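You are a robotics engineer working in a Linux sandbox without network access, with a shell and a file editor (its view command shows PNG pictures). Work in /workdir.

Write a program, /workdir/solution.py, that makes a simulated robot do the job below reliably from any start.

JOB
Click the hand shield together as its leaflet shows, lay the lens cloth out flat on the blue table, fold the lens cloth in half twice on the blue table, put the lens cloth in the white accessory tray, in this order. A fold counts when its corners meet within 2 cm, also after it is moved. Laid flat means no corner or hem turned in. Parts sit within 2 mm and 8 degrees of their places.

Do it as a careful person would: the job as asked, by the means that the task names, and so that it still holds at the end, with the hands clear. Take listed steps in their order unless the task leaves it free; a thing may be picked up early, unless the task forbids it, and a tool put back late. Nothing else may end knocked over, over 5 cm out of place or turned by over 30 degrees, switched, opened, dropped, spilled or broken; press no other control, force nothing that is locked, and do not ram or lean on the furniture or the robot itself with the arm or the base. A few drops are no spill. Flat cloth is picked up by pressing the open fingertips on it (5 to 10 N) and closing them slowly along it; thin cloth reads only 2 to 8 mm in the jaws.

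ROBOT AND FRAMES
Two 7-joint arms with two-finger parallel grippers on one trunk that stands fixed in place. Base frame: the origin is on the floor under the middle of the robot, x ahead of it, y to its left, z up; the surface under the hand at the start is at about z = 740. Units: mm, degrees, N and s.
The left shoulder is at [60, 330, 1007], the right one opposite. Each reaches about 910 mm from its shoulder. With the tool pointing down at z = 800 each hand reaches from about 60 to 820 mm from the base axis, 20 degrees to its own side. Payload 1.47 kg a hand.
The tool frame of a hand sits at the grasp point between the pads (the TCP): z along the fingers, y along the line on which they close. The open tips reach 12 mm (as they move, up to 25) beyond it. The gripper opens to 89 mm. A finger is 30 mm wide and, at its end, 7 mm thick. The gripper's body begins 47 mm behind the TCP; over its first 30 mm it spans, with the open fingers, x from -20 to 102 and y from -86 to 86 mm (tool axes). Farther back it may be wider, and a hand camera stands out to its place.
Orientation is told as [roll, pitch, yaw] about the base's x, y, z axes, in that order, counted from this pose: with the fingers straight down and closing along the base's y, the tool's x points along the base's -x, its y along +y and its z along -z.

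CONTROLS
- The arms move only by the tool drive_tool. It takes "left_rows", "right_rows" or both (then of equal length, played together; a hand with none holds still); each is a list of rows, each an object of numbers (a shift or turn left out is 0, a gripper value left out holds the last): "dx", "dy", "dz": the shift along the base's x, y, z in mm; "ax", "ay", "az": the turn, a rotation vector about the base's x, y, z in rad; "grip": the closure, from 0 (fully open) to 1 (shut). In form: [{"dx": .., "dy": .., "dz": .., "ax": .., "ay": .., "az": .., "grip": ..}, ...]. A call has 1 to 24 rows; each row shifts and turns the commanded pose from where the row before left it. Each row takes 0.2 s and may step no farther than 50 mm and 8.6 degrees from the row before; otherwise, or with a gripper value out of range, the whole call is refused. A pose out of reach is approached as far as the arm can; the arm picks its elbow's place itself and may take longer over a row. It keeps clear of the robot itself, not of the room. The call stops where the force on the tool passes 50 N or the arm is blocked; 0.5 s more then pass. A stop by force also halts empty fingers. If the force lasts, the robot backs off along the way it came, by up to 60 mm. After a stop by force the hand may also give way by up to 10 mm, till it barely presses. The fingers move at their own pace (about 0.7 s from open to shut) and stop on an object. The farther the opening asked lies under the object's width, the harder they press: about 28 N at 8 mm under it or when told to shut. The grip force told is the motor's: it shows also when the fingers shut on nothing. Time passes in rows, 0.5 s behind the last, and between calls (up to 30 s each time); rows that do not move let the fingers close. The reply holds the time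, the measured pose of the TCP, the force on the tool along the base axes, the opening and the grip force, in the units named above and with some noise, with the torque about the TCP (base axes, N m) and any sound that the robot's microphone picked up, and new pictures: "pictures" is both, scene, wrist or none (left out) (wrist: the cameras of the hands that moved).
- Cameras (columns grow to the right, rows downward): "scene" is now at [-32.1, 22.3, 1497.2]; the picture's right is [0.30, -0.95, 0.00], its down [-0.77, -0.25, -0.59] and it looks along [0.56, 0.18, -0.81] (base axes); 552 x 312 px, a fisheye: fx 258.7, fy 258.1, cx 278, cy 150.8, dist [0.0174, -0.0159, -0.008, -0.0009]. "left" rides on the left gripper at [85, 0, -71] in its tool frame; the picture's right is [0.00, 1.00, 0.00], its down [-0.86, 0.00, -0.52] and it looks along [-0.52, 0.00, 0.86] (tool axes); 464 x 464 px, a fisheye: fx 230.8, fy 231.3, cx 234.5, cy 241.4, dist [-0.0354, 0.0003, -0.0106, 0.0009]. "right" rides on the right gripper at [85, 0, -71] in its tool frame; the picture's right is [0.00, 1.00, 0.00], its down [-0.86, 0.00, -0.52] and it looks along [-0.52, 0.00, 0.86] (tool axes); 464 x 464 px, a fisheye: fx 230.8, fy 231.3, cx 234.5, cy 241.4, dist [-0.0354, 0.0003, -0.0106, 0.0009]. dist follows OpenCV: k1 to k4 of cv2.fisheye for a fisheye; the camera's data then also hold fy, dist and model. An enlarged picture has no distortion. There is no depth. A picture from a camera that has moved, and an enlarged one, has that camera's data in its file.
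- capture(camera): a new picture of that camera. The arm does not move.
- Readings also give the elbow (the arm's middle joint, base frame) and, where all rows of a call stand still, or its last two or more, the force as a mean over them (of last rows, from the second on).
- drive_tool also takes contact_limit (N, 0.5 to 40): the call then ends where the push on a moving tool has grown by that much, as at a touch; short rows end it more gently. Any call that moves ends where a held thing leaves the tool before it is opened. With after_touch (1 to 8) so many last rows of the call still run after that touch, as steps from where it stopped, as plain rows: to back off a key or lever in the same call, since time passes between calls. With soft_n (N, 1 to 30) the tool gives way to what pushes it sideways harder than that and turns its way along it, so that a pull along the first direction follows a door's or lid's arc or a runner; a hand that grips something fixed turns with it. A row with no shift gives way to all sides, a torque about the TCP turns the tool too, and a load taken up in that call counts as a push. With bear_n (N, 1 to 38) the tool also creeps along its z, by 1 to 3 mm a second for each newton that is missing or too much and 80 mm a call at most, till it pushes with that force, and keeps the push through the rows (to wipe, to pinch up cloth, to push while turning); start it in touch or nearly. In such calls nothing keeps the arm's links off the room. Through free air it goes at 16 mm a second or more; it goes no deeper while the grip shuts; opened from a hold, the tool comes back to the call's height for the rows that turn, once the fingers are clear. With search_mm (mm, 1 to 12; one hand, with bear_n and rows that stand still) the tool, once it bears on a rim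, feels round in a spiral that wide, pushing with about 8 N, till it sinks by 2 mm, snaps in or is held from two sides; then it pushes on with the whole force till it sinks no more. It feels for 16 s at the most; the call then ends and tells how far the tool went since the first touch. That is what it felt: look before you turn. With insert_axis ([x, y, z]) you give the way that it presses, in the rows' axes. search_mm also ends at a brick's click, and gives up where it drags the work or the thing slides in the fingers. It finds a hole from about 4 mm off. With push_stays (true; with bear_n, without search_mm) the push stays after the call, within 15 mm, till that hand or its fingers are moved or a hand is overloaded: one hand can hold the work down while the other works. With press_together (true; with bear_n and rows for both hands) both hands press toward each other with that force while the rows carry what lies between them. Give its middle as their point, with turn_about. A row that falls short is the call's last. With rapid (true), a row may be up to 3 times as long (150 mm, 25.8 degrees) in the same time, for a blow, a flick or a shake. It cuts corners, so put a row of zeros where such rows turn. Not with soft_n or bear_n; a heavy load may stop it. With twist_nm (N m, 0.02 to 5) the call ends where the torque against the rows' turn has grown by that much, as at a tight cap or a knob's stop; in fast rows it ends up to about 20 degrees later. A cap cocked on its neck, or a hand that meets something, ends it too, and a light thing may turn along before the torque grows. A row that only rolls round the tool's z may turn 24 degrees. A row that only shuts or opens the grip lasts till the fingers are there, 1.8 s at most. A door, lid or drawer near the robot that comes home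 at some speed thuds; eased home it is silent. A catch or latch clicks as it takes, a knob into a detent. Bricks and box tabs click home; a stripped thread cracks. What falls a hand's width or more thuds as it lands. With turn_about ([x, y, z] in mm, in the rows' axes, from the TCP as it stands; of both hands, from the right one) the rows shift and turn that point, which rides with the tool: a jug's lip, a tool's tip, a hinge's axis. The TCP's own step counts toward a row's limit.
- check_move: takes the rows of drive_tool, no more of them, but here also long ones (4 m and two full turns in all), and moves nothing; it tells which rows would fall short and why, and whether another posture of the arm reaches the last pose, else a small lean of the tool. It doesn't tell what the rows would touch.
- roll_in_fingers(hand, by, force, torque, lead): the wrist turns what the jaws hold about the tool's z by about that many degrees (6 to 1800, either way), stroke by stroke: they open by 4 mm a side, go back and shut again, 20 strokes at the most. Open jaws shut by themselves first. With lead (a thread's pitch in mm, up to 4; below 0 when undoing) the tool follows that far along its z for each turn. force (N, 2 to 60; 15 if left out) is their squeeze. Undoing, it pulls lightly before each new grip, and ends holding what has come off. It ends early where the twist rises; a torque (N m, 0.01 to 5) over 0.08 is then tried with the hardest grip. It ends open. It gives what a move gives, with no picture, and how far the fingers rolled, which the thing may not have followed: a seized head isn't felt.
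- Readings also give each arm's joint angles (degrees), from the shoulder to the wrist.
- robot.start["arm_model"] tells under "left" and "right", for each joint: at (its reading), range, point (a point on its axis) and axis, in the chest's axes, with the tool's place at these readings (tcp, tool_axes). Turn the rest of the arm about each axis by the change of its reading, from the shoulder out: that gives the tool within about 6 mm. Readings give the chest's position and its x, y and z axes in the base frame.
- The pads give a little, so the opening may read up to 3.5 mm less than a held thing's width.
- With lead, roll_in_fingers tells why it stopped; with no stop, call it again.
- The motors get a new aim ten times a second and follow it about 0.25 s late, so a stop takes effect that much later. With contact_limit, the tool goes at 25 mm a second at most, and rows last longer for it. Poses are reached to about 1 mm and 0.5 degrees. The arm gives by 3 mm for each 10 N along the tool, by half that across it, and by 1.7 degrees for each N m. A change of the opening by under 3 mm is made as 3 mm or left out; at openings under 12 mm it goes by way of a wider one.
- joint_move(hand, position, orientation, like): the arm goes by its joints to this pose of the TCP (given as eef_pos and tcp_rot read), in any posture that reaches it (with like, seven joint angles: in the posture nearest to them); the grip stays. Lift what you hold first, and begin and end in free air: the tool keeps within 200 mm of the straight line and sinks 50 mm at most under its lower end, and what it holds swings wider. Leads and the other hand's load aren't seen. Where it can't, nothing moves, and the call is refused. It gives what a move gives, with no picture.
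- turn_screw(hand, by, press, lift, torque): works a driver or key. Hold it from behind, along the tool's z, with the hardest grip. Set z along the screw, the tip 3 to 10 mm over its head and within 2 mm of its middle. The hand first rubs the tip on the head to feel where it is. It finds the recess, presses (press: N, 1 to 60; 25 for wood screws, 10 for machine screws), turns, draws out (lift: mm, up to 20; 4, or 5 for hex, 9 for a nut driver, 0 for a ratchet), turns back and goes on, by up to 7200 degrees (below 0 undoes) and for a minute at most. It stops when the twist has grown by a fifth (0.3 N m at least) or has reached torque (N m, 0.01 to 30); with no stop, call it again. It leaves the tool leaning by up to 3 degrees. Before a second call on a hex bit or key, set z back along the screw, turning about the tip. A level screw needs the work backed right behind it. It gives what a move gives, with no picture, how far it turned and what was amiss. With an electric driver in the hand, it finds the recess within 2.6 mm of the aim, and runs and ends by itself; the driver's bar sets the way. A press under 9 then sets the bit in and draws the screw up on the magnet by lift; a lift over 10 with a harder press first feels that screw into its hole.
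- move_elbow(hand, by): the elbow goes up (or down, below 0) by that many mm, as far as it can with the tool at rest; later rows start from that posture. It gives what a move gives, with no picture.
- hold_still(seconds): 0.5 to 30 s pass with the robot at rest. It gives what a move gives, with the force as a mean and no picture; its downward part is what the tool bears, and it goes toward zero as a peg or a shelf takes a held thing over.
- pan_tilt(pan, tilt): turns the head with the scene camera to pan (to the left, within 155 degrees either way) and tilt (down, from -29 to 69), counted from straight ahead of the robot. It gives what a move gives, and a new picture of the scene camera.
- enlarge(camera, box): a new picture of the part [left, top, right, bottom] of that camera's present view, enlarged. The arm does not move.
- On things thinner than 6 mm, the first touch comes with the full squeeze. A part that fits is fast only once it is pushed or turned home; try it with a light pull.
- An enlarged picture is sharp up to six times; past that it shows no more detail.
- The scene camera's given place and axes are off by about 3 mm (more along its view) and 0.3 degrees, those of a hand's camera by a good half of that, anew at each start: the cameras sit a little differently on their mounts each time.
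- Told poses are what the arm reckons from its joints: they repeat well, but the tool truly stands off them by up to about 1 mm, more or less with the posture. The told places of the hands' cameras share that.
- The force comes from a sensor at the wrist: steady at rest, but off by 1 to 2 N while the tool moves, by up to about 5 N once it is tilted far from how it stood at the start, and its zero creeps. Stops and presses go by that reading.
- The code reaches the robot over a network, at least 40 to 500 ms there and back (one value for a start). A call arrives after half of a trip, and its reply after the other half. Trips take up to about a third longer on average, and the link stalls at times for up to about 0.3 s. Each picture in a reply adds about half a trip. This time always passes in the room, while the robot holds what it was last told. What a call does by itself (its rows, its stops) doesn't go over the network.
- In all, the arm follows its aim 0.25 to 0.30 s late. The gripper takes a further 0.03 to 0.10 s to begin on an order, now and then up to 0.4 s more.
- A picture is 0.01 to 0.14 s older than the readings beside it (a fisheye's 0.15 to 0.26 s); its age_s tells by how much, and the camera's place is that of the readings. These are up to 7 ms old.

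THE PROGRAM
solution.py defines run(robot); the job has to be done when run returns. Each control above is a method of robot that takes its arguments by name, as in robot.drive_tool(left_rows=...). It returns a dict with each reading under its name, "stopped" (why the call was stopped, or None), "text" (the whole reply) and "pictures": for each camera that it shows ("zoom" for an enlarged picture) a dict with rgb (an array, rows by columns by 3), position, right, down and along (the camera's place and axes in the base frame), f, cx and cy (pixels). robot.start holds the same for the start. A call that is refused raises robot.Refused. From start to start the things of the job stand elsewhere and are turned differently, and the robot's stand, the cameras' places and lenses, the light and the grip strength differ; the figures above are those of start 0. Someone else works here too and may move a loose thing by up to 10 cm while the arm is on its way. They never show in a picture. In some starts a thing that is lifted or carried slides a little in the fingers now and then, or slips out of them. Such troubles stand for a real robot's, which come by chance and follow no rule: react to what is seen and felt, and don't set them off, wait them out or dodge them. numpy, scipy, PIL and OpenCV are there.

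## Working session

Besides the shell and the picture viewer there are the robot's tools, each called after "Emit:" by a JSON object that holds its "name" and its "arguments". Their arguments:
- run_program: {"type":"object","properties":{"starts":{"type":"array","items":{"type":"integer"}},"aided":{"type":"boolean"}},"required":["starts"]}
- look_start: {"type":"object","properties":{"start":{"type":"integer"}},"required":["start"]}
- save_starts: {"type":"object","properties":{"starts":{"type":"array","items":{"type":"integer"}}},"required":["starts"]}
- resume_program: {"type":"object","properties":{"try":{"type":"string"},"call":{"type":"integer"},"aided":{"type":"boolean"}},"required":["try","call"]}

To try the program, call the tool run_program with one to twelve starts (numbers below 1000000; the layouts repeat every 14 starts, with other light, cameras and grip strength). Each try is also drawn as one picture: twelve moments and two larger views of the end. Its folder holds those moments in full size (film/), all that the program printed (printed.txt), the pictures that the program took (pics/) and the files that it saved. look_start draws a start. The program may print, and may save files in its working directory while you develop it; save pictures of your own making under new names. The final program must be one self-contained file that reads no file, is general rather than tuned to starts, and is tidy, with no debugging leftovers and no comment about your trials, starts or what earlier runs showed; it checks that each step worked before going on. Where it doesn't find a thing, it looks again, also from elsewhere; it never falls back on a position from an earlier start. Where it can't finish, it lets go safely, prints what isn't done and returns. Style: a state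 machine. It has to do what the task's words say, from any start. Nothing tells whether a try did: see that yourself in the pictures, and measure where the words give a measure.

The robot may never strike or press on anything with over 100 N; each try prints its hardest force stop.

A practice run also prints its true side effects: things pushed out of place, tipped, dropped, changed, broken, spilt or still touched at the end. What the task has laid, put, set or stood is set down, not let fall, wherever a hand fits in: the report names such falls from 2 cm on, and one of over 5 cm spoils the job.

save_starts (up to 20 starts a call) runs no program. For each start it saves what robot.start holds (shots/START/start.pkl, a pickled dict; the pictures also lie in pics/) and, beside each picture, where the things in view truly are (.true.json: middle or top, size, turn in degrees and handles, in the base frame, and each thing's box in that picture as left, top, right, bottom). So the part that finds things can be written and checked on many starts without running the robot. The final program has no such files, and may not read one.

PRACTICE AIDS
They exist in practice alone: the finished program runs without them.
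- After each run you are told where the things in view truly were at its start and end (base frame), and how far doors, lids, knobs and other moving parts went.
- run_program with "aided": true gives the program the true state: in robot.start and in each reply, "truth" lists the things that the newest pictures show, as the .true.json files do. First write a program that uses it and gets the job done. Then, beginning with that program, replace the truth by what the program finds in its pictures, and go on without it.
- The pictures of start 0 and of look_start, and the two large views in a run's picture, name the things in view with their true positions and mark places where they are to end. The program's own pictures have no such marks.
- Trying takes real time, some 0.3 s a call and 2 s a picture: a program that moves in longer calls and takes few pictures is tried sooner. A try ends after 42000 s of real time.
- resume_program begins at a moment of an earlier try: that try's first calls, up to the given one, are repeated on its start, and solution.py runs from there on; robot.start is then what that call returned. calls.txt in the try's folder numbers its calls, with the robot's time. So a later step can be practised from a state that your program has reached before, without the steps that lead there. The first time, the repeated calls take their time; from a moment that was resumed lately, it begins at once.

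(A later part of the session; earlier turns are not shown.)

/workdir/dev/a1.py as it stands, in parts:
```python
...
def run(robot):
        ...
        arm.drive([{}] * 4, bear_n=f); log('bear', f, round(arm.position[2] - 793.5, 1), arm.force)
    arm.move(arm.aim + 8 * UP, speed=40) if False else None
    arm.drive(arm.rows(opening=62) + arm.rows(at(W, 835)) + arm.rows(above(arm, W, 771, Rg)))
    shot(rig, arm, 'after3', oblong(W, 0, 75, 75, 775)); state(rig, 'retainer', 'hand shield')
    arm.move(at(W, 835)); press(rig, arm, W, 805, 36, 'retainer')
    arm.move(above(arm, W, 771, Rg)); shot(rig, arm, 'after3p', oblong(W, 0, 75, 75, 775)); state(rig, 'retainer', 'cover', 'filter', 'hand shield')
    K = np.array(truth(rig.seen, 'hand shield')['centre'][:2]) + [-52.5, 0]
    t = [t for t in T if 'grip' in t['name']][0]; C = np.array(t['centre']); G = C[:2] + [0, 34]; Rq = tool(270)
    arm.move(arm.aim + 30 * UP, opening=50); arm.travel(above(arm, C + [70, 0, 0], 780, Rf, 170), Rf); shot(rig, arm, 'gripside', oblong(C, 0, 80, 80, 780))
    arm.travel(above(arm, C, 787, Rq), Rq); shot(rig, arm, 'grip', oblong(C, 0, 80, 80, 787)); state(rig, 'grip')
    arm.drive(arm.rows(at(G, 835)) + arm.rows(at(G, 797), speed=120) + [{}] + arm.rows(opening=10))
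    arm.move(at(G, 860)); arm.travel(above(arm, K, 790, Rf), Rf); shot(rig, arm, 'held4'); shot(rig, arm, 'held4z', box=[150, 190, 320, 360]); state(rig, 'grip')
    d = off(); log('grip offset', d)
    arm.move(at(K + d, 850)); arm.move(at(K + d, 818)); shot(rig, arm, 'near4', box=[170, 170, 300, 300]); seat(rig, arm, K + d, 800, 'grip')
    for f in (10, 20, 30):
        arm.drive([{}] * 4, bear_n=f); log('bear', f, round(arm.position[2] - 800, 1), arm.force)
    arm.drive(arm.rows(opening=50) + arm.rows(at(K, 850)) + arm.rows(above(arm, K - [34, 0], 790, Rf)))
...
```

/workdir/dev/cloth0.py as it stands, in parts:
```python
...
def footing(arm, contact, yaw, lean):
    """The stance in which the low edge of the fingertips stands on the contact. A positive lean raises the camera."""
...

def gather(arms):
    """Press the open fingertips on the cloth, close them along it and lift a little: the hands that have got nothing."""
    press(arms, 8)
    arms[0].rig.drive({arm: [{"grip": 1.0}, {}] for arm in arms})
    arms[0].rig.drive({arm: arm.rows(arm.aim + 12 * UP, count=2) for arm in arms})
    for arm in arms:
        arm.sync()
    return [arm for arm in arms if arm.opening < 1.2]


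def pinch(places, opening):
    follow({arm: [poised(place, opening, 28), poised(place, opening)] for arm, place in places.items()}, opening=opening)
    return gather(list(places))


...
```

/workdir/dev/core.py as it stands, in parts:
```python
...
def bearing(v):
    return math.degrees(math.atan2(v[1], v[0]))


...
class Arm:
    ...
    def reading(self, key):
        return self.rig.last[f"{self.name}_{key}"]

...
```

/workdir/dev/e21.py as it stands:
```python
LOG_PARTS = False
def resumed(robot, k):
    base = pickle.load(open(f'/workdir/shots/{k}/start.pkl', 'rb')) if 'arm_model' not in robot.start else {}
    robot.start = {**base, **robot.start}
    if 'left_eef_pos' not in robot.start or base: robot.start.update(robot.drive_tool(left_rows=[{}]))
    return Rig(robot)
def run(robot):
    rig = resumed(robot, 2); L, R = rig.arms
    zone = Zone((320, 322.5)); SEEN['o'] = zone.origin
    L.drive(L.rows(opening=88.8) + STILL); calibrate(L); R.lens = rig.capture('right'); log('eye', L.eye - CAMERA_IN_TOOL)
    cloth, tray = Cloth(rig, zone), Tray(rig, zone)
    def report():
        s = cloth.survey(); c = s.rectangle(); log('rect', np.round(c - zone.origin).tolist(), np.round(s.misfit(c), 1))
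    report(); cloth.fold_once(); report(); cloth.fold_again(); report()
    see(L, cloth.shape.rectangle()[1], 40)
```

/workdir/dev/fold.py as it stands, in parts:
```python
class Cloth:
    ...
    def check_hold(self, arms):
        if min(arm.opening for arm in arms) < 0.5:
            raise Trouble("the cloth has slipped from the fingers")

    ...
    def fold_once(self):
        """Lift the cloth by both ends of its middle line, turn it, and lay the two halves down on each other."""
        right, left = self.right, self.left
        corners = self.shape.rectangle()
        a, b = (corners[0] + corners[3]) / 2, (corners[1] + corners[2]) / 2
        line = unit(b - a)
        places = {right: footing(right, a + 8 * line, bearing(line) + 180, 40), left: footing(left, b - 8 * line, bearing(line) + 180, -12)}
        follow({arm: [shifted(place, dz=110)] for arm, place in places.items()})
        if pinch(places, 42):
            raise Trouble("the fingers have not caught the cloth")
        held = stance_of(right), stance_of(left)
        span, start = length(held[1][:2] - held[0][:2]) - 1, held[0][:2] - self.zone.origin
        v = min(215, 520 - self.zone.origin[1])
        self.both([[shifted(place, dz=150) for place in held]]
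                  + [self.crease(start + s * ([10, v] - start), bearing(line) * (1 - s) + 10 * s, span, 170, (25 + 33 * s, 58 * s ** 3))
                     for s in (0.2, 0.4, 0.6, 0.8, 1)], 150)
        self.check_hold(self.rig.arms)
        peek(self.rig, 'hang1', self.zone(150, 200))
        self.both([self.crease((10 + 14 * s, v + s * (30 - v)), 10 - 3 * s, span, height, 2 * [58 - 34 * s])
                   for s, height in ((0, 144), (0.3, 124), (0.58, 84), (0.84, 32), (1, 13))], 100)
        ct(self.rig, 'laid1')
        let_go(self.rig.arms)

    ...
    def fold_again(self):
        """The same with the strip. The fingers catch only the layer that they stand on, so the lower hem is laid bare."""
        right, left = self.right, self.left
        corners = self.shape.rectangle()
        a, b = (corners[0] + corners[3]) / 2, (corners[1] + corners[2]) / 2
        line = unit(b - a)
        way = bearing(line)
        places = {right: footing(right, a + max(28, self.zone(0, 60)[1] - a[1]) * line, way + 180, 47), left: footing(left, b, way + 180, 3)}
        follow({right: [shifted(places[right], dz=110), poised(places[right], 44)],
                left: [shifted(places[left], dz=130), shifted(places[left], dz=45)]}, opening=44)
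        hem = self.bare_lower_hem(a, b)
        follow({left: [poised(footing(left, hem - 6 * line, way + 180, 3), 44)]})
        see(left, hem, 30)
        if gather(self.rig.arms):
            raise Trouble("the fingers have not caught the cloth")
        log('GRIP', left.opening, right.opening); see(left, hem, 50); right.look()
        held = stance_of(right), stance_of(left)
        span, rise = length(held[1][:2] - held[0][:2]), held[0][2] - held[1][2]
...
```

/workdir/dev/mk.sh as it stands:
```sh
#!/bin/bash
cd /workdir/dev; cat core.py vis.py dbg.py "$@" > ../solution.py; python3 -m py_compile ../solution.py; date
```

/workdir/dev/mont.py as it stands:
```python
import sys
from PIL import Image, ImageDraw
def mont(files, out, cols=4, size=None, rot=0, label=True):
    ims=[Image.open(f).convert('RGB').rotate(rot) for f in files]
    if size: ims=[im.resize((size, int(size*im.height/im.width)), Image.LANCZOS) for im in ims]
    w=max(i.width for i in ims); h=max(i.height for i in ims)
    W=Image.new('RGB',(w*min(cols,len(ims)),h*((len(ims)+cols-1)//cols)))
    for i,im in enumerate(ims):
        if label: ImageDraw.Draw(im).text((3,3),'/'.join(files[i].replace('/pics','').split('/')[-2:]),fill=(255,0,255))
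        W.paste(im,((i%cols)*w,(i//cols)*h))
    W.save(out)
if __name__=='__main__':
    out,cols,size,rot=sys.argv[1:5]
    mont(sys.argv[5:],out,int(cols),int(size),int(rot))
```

View /workdir/pics/m.png

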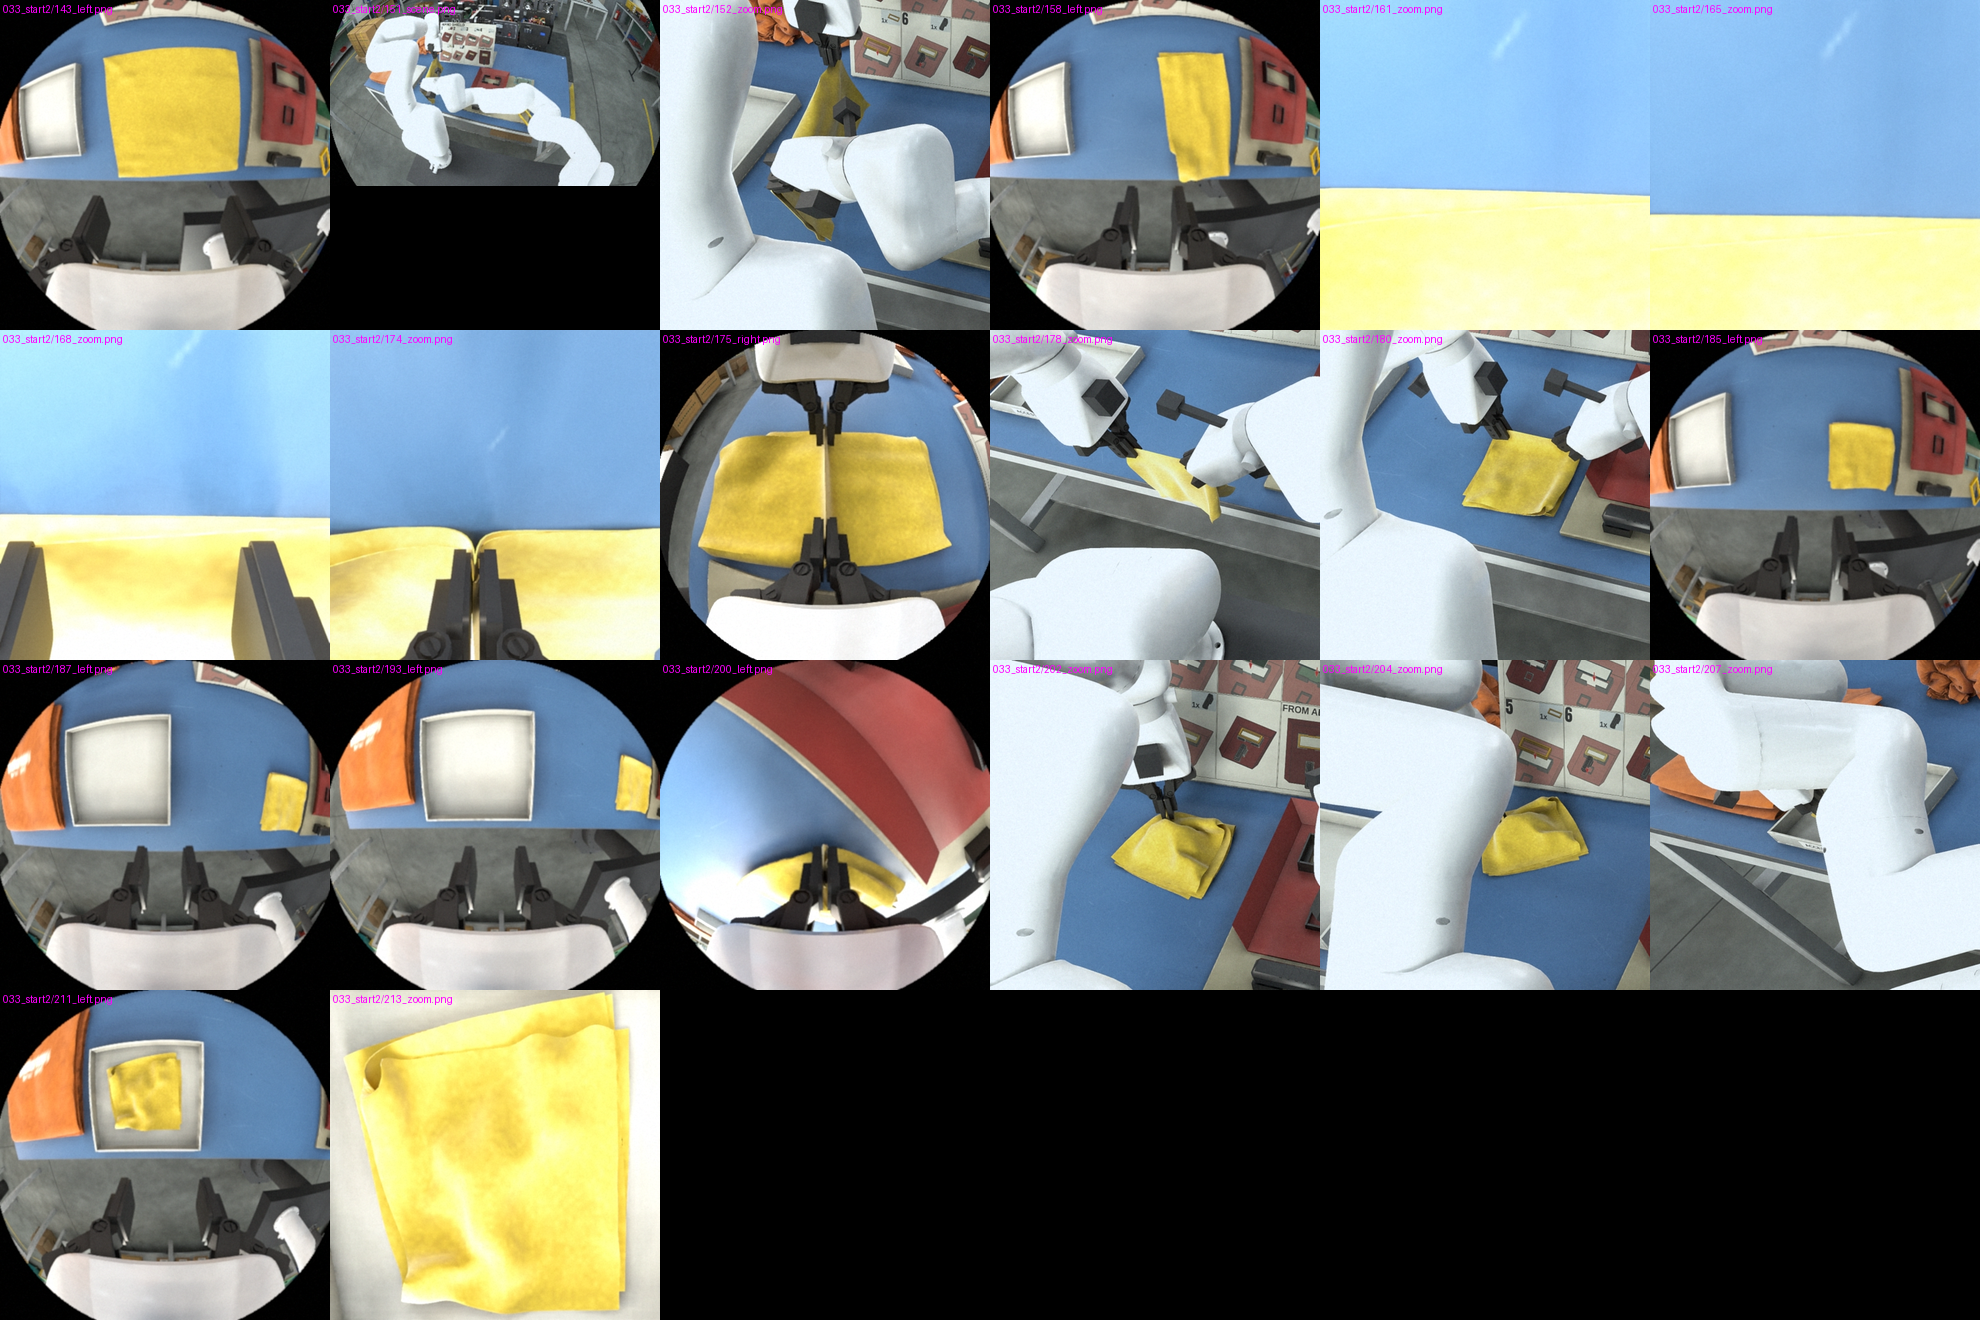

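```bash
cd /workdir; tail -7 runs/034_start2/log.txt | cut -c1-420; echo; grep -A7 "^rect" runs/033_start2/log.txt | head -9 | cut -c1-420
```

```text
  pic 001_survey cloth [[291,334,6],[0,312,1],[21,18,1],[313,38,1]] top 7 open 1.00 pairs 291 292 | 294 296 all 415
rect [[18.0, 15.0], [-5.0, 309.0], [291.0, 332.0], [314.0, 38.0]] [5.6 1.5 2.9]
t192.6 l [464.4,626.4,877.7] [-0.2,-11.7,-85.4] F[0.2,0.3,0.4] T[-0.04,0.02,0.04] w88.8/0.1 J[-16,18,-26,109,19,62,42] r [486.6,350.9,878.5] [0.2,39.8,-85.9] F[0.2,-0.8,0.8] T[0.01,0.02,0.0] w45.6/0.0 J[28,66,47,59,-20,35,-39]  
t193.9 l [464.0,626.4,770.6] [0.0,-12.0,-85.5] F[0.2,0.4,0.4] T[-0.05,0.03,0.04] w42.3/0.1 J[-19,29,-22,113,27,49,35] r [486.3,351.0,772.0] [0.2,39.8,-85.9] F[0.2,-0.8,0.8] T[0.01,0.02,-0.01] w42.3/0.1 J[31,76,44,57,-21,28,-43]  
t195.1 l [465.2,627.0,767.4] [0.3,-11.8,-85.5] F[-1.1,-1.4,9.4] T[0.01,0.11,0.04] w42.8/1.5 J[-19,30,-22,113,28,49,35] r [487.3,351.8,768.8] [0.1,40.1,-86.0] F[-0.5,-1.7,5.9] T[0.0,0.17,0.02] w42.8/1.0 J[31,77,45,56,-20,28,-43]  
t197.4 l [467.2,627.8,768.1] [0.2,-11.6,-85.5] F[0.9,0.1,9.8] T[0.0,0.04,0.02] w2.0/27.4 J[-18,30,-22,112,27,49,35] r [487.6,352.4,769.3] [0.6,40.3,-85.8] F[0.5,-0.3,6.5] T[0.08,0.0,-0.01] w0.8/27.7 J[31,77,44,56,-21,27,-43]  
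t198.4 l [463.7,626.4,774.1] [-0.3,-11.9,-85.4] F[0.2,0.2,0.2] T[-0.03,0.03,0.02] w2.0/27.5 J[-18,29,-22,113,27,50,35] r [486.4,351.3,775.5] [0.2,39.8,-86.0] F[0.1,-0.9,0.8] T[0.02,0.0,-0.03] w0.8/27.8 J[30,76,44,57,-20,28,-43]  

rect [[18.0, 15.0], [-5.0, 309.0], [291.0, 332.0], [314.0, 38.0]] [4.7 1.6 3.1]
t192.6 l [464.5,626.5,877.5] [-0.2,-11.6,-85.5] F[0.3,0.5,0.4] T[-0.06,0.05,0.03] w88.8/0.0 J[-16,18,-26,109,19,62,42] r [486.1,350.6,878.4] [0.4,39.8,-85.8] F[0.1,-0.9,0.8] T[0.01,0.0,-0.02] w45.6/0.1 J[28,66,47,59,-20,35,-39]  
t194.0 l [464.3,626.2,770.6] [0.1,-12.0,-85.5] F[0.2,0.2,0.6] T[-0.01,0.03,0.03] w42.3/0.1 J[-19,29,-22,113,27,49,35] r [485.9,351.7,772.0] [0.4,39.8,-85.8] F[0.5,-0.5,0.7] T[-0.01,0.04,0.02] w42.3/0.0 J[31,76,44,57,-21,28,-43]  
t195.2 l [465.6,627.0,767.5] [0.1,-11.7,-85.5] F[-0.6,-0.4,8.4] T[0.03,0.1,0.02] w42.8/0.7 J[-19,30,-22,113,27,49,35] r [486.2,352.0,768.9] [0.2,40.1,-85.9] F[-0.9,-1.1,6.1] T[0.01,0.17,0.0] w42.8/0.8 J[31,77,44,56,-21,27,-43]  
t197.4 l [466.8,628.2,768.1] [0.0,-11.4,-85.5] F[1.5,0.6,7.9] T[0.0,0.05,0.0] w2.0/27.5 J[-18,30,-22,112,27,49,35] r [487.2,352.1,769.2] [0.2,40.1,-85.8] F[-0.3,-0.7,6.7] T[0.07,0.06,0.0] w1.7/27.8 J[31,77,45,56,-20,28,-43]  
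t198.6 l [464.5,626.6,775.0] [-0.4,-11.7,-85.4] F[0.0,0.2,0.1] T[-0.04,0.01,0.02] w2.0/28.1 J[-18,29,-22,113,26,50,36] r [485.9,351.3,775.1] [0.0,39.8,-85.9] F[0.1,-0.8,1.0] T[-0.01,0.0,-0.02] w1.7/28.1 J[30,76,44,57,-20,28,-43]  
t203.2 l [577.8,566.8,929.2] [-11.5,2.4,-168.3] F[0.2,0.2,-0.1] T[-0.04,0.04,0.05] w2.0/28.3 J[-7,18,-14,102,-7,56,-5] r [328.5,498.3,917.7] [-60.6,13.6,-176.0] F[0.7,-1.4,1.1] T[-0.09,0.03,0.07] w1.7/27.9 J[55,68,31,56,0,2,40]  
  peek hang1 cloth [[292,238,36],[283,244,37],[3,168,35],[10,166,26]] top 180 open 0.12 pairs 10 11 | 290 291 all 297
--
```

```bash
cd /workdir; grep -h "^GRIP" runs/01[1-9]*/log.txt runs/020*/log.txt | awk '{print $(NF-1)}' | sort -n | uniq -c | head -40 | tr '\n' ';'; echo; grep -H -B1 -A3 -E "^GRIP.*-> (0\.[1-9]|1\.[0-3]) " runs/01[1-3]*/log.txt | grep -E "GRIP|cloth" | cut -c6-200 | head -60; python3 - <<'E'
from PIL import Image
import glob
print(sorted(glob.glob('/workdir/runs/034_start2/film/*'))[-3:])
E
```

```text
      1 -1.;      1 -0.9;      1 -0.3;      1 -0.2;     56 0.0;      1 0.3;      4 0.4;      1 0.6;      2 0.7;      2 0.8;      2 1.1;      1 1.2;      1 1.3;      2 1.4;     12 1.5;     14 1.6;      7 1.7;     23 1.9;     48 2.0;     32 2.1;      8 2.2;     13 2.3;     10 2.4;     21 2.5;      2 2.6;      6 2.8;      8 2.9;      1 3.0;      4 3.1;      7 3.2;      1 3.6;      1 3.9;      3 4.0;      1 4.4;      1 4.5;      1 5.2;      1 6.4;      1 6.8;      1 7.3;      1 8.3;
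013_start1/log.txt:GRIP left [504. 353. 743. 169.  12.  -2.] 40 -> 0.4 28.2
013_start1/log.txt-   cloth Dl [[655, 205, 781], [461, 361, 741], [699, 366, 741], [679, 379, 757]] 793.0 0.43
013_start11/log.txt:GRIP left [472. 401. 743. 135.   8.  -8.] 45 -> 0.6 0.2
013_start11/log.txt-   cloth layl [[436, 156, 763], [647, 162, 755], [649, 410, 755], [447, 436, 754]] 763.0 0.82
013_start3/log.txt:GRIP left [339. 532. 742. 180.   8.   0.] 48 -> 0.4 27.2
013_start3/log.txt:GRIP left [451. 511. 743. 174.  12.  -1.] 40 -> 0.7 0.2
013_start3/log.txt-   cloth Dl [[604, 371, 795], [451, 525, 741], [689, 584, 741], [415, 516, 747]] 802.0 0.42
013_start6/log.txt:GRIP right [431. 478. 750. 246.  20.  44.] 40 -> 1.2 2.5
013_start7/log.txt:GRIP right [470. 233. 746. 270.   0.  25.] 40 -> 0.4 0.1
013_start7/log.txt-   cloth Ar [[639, 257, 935], [555, 262, 745], [445, 223, 741], [584, 184, 754]] 947.0 0.28
['/workdir/runs/034_start2/film/09_198s.png', '/workdir/runs/034_start2/film/10_198s.png', '/workdir/runs/034_start2/film/11_198s.png']
```

View /workdir/runs/034_start2/film.png

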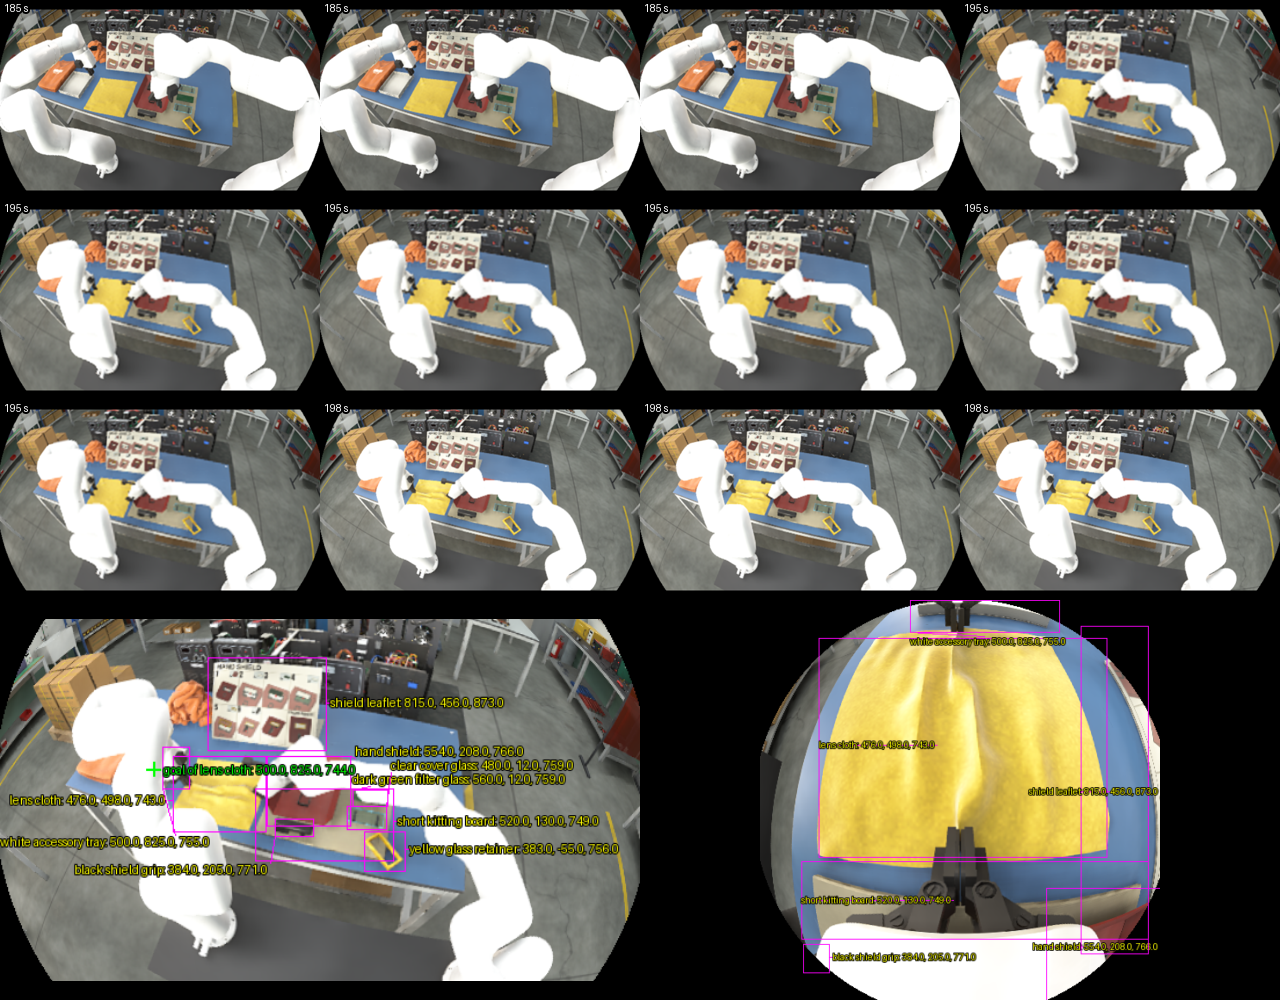

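```bash
cd /workdir/dev; python3 - <<'E'
s=open('cloth0.py').read()
s=s.replace("return [arm for arm in arms if arm.opening < 1.2]","return [arm for arm in arms if not has_cloth(arm)]")
s=s.replace("def gather(arms):","def has_cloth(arm):\n    return arm.opening > 0.25 and arm.reading(\"grasp_force\") > 1\n\n\ndef gather(arms):")
open('cloth0.py','w').write(s)
s=open('fold.py').read()
s=s.replace("if min(arm.opening for arm in arms) < 0.5:","if not all(map(has_cloth, arms)):")
open('fold.py','w').write(s)
E
./mk.sh cloth0.py tray.py fold.py e21.py
```

```text
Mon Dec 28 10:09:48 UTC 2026
```

Emit:
{"name": "resume_program", "arguments": {"try": "013_start2", "call": 110, "aided": true}}

```text
start 2: the program crashed; ended at 211 s after 16 calls; force stops 0; side effects: hs tray was pushed out of place; hs cloth is still touched; picture: runs/035_start2/film.png
truly, at the start (base frame, mm): clear cover glass middle [640.0, 12.0, 759.0], turned -90.0 degrees; dark green filter glass middle [560.0, 12.0, 759.0], turned -90.0 degrees; clear cover glass middle [480.0, 12.0, 759.0], turned -90.0 degrees; yellow glass retainer middle [383.0, -55.0, 756.0], turned 46.0 degrees; black shield grip middle [384.0, 205.0, 771.0], turned 0.0 degrees; lens cloth middle [461.0, 463.0, 760.0], its own corners [[434.0, 566.0, 741.0], [471.0, 438.0, 741.0], [422.0, 347.0, 741.0], [493.0, 382.0, 770.0]], 21% lying open; blue table top [670.0, 490.0, 740.0], turned -90.0 degrees; white accessory tray top [500.0, 763.0, 744.0], turned -86.0 degrees; short kitting board middle [520.0, 130.0, 749.0], turned -90.0 degrees; hand shield middle [554.0, 208.0, 766.0], turned -90.0 degrees
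truly, at the end (base frame, mm): clear cover glass middle [640.0, 12.0, 759.0], turned -90.0 degrees; dark green filter glass middle [560.0, 12.0, 759.0], turned -90.0 degrees; clear cover glass middle [480.0, 12.0, 759.0], turned -90.0 degrees; yellow glass retainer middle [383.0, -55.0, 756.0], turned 46.0 degrees; black shield grip middle [384.0, 205.0, 771.0], turned 0.0 degrees; lens cloth middle [483.0, 490.0, 763.0], its own corners [[615.0, 515.0, 741.0], [611.0, 532.0, 741.0], [328.0, 515.0, 741.0], [351.0, 461.0, 741.0]], 38% lying open; blue table top [670.0, 490.0, 740.0], turned -90.0 degrees; white accessory tray top [500.0, 825.0, 744.0], turned -90.0 degrees; shield leaflet middle [815.0, 456.0, 873.0], turned -87.0 degrees; hand shield middle [554.0, 208.0, 766.0], turned -90.0 degrees; short kitting board middle [520.0, 130.0, 749.0], turned -90.0 degrees; white accessory tray middle [500.0, 825.0, 755.0], turned -90.0 degrees
Traceback (most recent call last):
  File "solution.py", line 1155, in run
    report(); cloth.fold_once(); report(); cloth.fold_again(); report()
              ~~~~~~~~~~~~~~~^^
  File "solution.py", line 1065, in fold_once
    self.both([self.crease((10 + 14 * s, v + s * (30 - v)), 10 - 3 * s, span, height, 2 * [58 - 34 * s])
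    ~~~~~~~~~^^^^^^^^^^^^^^^^^^^^^^^^^^^^^^^^^^^^^^^^^^^^^^^^^^^^^^^^^^^^^^^^^^^^^^^^^^^^^^^^^^^^^^^^^^^
  File "solution.py", line 1028, in both
    follow({self.right: [pair[0] for pair in pairs], self.left: [pair[1] for pair in pairs]}, speed)
    ~~~~~~^^^^^^^^^^^^^^^^^^^^^^^^^^^^^^^^^^^^^^^^^^^^^^^^^^^^^^^^^^^^^^^^^^^^^^^^^^^^^^^^^^^^^^^^^^
  File "solution.py", line 888, in follow
    return next(iter(paths)).rig.drive(plan, **options)
           ~~~~~~~~~~~~~~~~~~~~~~~~~~~^^^^^^^^^^^^^^^^^
  File "solution.py", line 399, in drive
    raise Trouble(reply["stopped"])
<run_path>.Trouble: stopped in row 9 (right hand): the held thing left the tool; the commanded pose is now the measured one
```

```bash
cd /workdir; grep -v '^t[0-9]' runs/035_start2/log.txt | cut -c1-220; python3 dev/mont.py pics/m.png 4 460 0 $(ls runs/035_start2/pics/*.png | sed -n '8,40p')
```

```text
eye [ 0.35534988  1.17293171 -3.15619097]
  pic 001_survey cloth [[291,334,6],[0,312,1],[21,18,1],[313,38,1]] top 7 open 1.00 pairs 291 292 | 294 296 all 415
rect [[18.0, 15.0], [-5.0, 309.0], [291.0, 332.0], [314.0, 38.0]] [5.6 1.5 2.9]
  peek hang1 cloth [[296,220,46],[289,236,56],[4,180,38],[9,174,25]] top 177 open 0.14 pairs 20 15 | 291 291 all 294
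```

```bash
cd /workdir; tail -6 runs/035_start2/log.txt | cut -c1-420; ls runs/035_start2/film runs/035_start2/pics; python3 dev/mont.py pics/m.png 2 700 0 runs/035_start2/pics/152_zoom.png runs/035_start2/film.png
```

```text
t195.1 l [465.5,626.9,767.3] [0.2,-11.4,-85.4] F[-0.9,-0.6,6.9] T[-0.02,0.02,0.03] w42.8/1.1 J[-18,30,-22,113,27,48,35] r [487.2,351.7,768.8] [0.0,40.3,-85.8] F[0.2,-1.2,5.9] T[-0.01,0.13,0.0] w42.3/0.5 J[31,77,45,56,-20,28,-44]  
t200.9 l [467.2,627.4,768.2] [0.6,-11.4,-85.6] F[0.9,0.8,8.0] T[0.04,-0.04,0.01] w2.5/5.7 J[-19,29,-22,113,27,48,35] r [487.1,352.1,769.2] [0.4,40.4,-85.8] F[0.6,-0.5,5.8] T[0.08,-0.01,-0.01] w1.1/28.3 J[31,77,45,56,-20,27,-43]  
t201.9 l [464.5,625.8,774.2] [0.0,-11.8,-85.5] F[0.1,0.3,0.2] T[-0.06,0.03,0.02] w2.5/5.9 J[-18,29,-22,113,27,49,35] r [486.1,350.8,775.4] [0.1,40.0,-85.9] F[0.2,-1.2,0.4] T[0.07,0.01,-0.02] w1.1/28.0 J[30,76,45,57,-20,28,-43]  
t207.9 l [579.1,543.3,924.1] [-57.7,8.5,-174.4] F[-0.2,-0.9,-1.0] T[0.18,-0.02,-0.01] w2.5/5.6 J[20,22,-26,112,-59,60,42] r [329.5,498.9,921.4] [-62.5,10.0,-176.0] F[1.0,-1.3,1.2] T[-0.1,0.03,0.08] w0.3/27.8 J[53,69,36,55,2,3,37]  
  peek hang1 cloth [[296,220,46],[289,236,56],[4,180,38],[9,174,25]] top 177 open 0.14 pairs 20 15 | 291 291 all 294
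t210.7 l [587.3,458.1,856.1] [-40.8,5.8,-173.4] F[0.3,-0.5,-0.3] T[0.09,0.02,0.02] w2.5/5.4 J[17,24,-19,111,-43,53,37] r [337.3,421.4,856.0] [-40.9,5.7,-173.4] F[0.1,-0.9,0.5] T[0.05,0.01,-0.01] w0.0/22.2 J[53,55,22,72,3,16,48] stopped in row 9 (right hand): the held thing left the tool; the comma 
runs/035_start2/film:
00_185s.png
01_185s.png
02_195s.png
03_195s.png
04_195s.png
05_208s.png
06_208s.png
07_208s.png
08_208s.png
09_208s.png
10_211s.png
11_211s.png

runs/035_start2/pics:
136_left.json
136_left.png
138_left.json
138_left.png
139_zoom.json
139_zoom.png
140_zoom.json
140_zoom.png
141_right.json
141_right.png
143_left.json
143_left.png
152_scene.json
152_scene.png
153_zoom.json
153_zoom.pngTraceback (most recent call last):
  File "/workdir/dev/mont.py", line 14, in <module>
    mont(sys.argv[5:],out,int(cols),int(size),int(rot))
    ~~~~^^^^^^^^^^^^^^^^^^^^^^^^^^^^^^^^^^^^^^^^^^^^^^^
  File "/workdir/dev/mont.py", line 4, in mont
    ims=[Image.open(f).convert('RGB').rotate(rot) for f in files]
         ~~~~~~~~~~^^^
    fp = builtins.open(filename, "rb")
FileNotFoundError: [Errno 2] No such file or directory: 'runs/035_start2/pics/152_zoom.png'
```

View /workdir/pics/m.png

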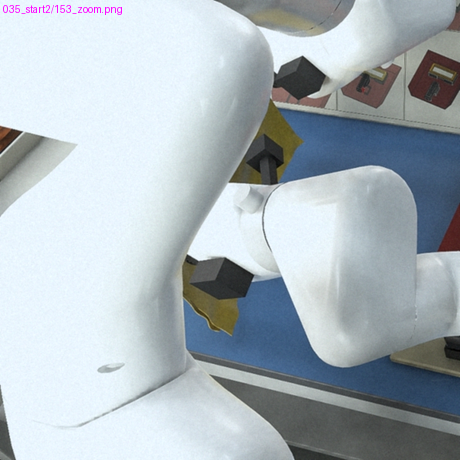

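```bash
cd /workdir/dev; python3 - <<'E'
s=open('fold.py').read()
s=s.replace("footing(right, a + 8 * line, bearing(line) + 180, 40)","footing(right, a + 14 * line, bearing(line) + 180, 30)")
s=s.replace("if pinch(places, 42):","if pinch(places, 50):")
s=s.replace("((0, 144), (0.3, 124), (0.58, 84), (0.84, 32), (1, 13))","((0, 141), (0.3, 121), (0.58, 82), (0.84, 32), (1, 13))")
s=s.replace("44)","50)").replace("opening=44","opening=50")
open('fold.py','w').write(s)
E
grep -n "50)" fold.py | cut -c1-170; ./mk.sh cloth0.py tray.py fold.py e21.py
```

```text
23:            follow({self.right: [shifted(now, dy=-25, dz=max(0, TABLE + 115 - now[2])), stance(self.zone(10, -150, 150), now[3], 15, 90),
24:                                 stance(self.zone(10, -230, 250), 225)]})
28:        plan = Plan(look_over(self.left, self.zone(170, 195), 350), self.zone(170, 195), 235, TABLE + 2)
45:        if pinch(places, 50):
50:        self.both([[shifted(place, dz=150) for place in held]]
52:                     for s in (0.2, 0.4, 0.6, 0.8, 1)], 150)
82:        follow({right: [shifted(places[right], dz=110), poised(places[right], 50)],
83:                left: [shifted(places[left], dz=130), shifted(places[left], dz=45)]}, opening=50)
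85:        follow({left: [poised(footing(left, hem - 6 * line, way + 180, 3), 50)]})
89:        log('GRIP', left.opening, right.opening); see(left, hem, 50); right.look()
119:        knots = np.array([start, start + 95 * heading(way + 50), self.zone(305, 150), self.zone(305, 290), end - 250 * heading(entry), end])
128:        press([left], 3, [{}, {}, {"grip": grip_for(50)}, {}])
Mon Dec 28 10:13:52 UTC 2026
```

Emit:
{"name": "resume_program", "arguments": {"try": "013_start2", "call": 110, "aided": true}}

```text
start 2: the program crashed; ended at 226 s after 23 calls; force stops 0; side effects: hs tray was pushed out of place; picture: runs/036_start2/film.png
truly, at the start (base frame, mm): clear cover glass middle [640.0, 12.0, 759.0], turned -90.0 degrees; dark green filter glass middle [560.0, 12.0, 759.0], turned -90.0 degrees; clear cover glass middle [480.0, 12.0, 759.0], turned -90.0 degrees; yellow glass retainer middle [383.0, -55.0, 756.0], turned 46.0 degrees; black shield grip middle [384.0, 205.0, 771.0], turned 0.0 degrees; lens cloth middle [461.0, 463.0, 760.0], its own corners [[434.0, 566.0, 741.0], [471.0, 438.0, 741.0], [422.0, 347.0, 741.0], [493.0, 382.0, 770.0]], 21% lying open; blue table top [670.0, 490.0, 740.0], turned -90.0 degrees; white accessory tray top [500.0, 763.0, 744.0], turned -86.0 degrees; short kitting board middle [520.0, 130.0, 749.0], turned -90.0 degrees; hand shield middle [554.0, 208.0, 766.0], turned -90.0 degrees
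truly, at the end (base frame, mm): clear cover glass middle [640.0, 12.0, 759.0], turned -90.0 degrees; dark green filter glass middle [560.0, 12.0, 759.0], turned -90.0 degrees; clear cover glass middle [480.0, 12.0, 759.0], turned -90.0 degrees; yellow glass retainer middle [383.0, -55.0, 756.0], turned 46.0 degrees; black shield grip middle [384.0, 205.0, 771.0], turned 0.0 degrees; lens cloth middle [455.0, 411.0, 747.0], its own corners [[604.0, 478.0, 741.0], [583.0, 506.0, 742.0], [328.0, 412.0, 741.0], [322.0, 402.0, 742.0]], 43% lying open; blue table top [670.0, 490.0, 740.0], turned -90.0 degrees; white accessory tray top [500.0, 825.0, 744.0], turned -90.0 degrees; hand shield middle [554.0, 208.0, 766.0], turned -90.0 degrees; short kitting board middle [520.0, 130.0, 749.0], turned -90.0 degrees; white accessory tray middle [500.0, 825.0, 755.0], turned -90.0 degrees; shield leaflet middle [815.0, 456.0, 873.0], turned -87.0 degrees
Traceback (most recent call last):
  File "solution.py", line 1155, in run
    report(); cloth.fold_once(); report(); cloth.fold_again(); report()
                                           ~~~~~~~~~~~~~~~~^^
  File "solution.py", line 1094, in fold_again
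    hem = self.bare_lower_hem(a, b)
  File "solution.py", line 1073, in bare_lower_hem
    hem = see(self.left, hem, 30).hem(hem, line)
          ~~~^^^^^^^^^^^^^^^^^^^^
  File "solution.py", line 931, in see
    return Shape(Plan(pic, point, half + 10, TABLE + 2, 0.5 if half < 80 else 1.0))
  File "solution.py", line 735, in __init__
    raise Trouble("the cloth is not in view")
<run_path>.Trouble: the cloth is not in view
```

```bash
cd /workdir; grep -v '^t[0-9]' runs/036_start2/log.txt | cut -c1-220; grep -oE " w[0-9.]+/[0-9.]+" runs/036_start2/log.txt | tr -d '\n'; python3 dev/mont.py pics/m.png 4 460 0 $(ls runs/036_start2/pics/*.png | sed -n '9,40p')
```

```text
eye [ 0.35667094  1.17336104 -3.15709933]
  pic 001_survey cloth [[291,334,6],[0,312,1],[21,18,1],[313,38,1]] top 7 open 1.00 pairs 291 292 | 294 296 all 415
rect [[18.0, 15.0], [-5.0, 309.0], [291.0, 332.0], [314.0, 38.0]] [5.6 1.5 2.9]
  peek hang1 cloth [[282,224,58],[273,228,54],[-6,162,57],[0,164,57]] top 182 open 0.13 pairs 10 6 | 286 288 all 294
  ct laid1 cloth [[285,156,1],[264,184,1],[11,90,0],[4,76,1]] top 30 open 0.39 pairs 35 15 | 269 292 all 292
  pic 002_survey cloth [[284,156,1],[263,184,2],[8,90,1],[2,80,2]] top 32 open 0.43 pairs 35 11 | 271 292 all 292
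rect [[-11.0, 11.0], [-22.0, 147.0], [280.0, 171.0], [291.0, 34.0]] [40.4 27.  19. ]
  pic 003_bare_lower_hem cloth [[284,156,1],[263,184,2],[8,90,1],[2,80,2]] top 32 open 0.43 pairs 35 11 | 271 292 all 292
 w88.8/0.1 w45.6/0.1 w88.8/0.1 w88.8/0.1 w45.6/0.0 w50.1/0.1 w50.4/0.0 w50.4/1.4 w50.7/0.9 w4.5/3.4 w3.6/5.0 w2.0/28.0 w2.0/28.2 w2.0/27.2 w2.0/27.8 w2.0/27.8 w2.0/28.1 w26.0/0.0 w26.0/0.1 w26.0/0.0 w26.0/0.1 w26.0/0.0 w50.1/0.1 w50.1/0.0 w50.1/0.0 w50.1/0.0
```

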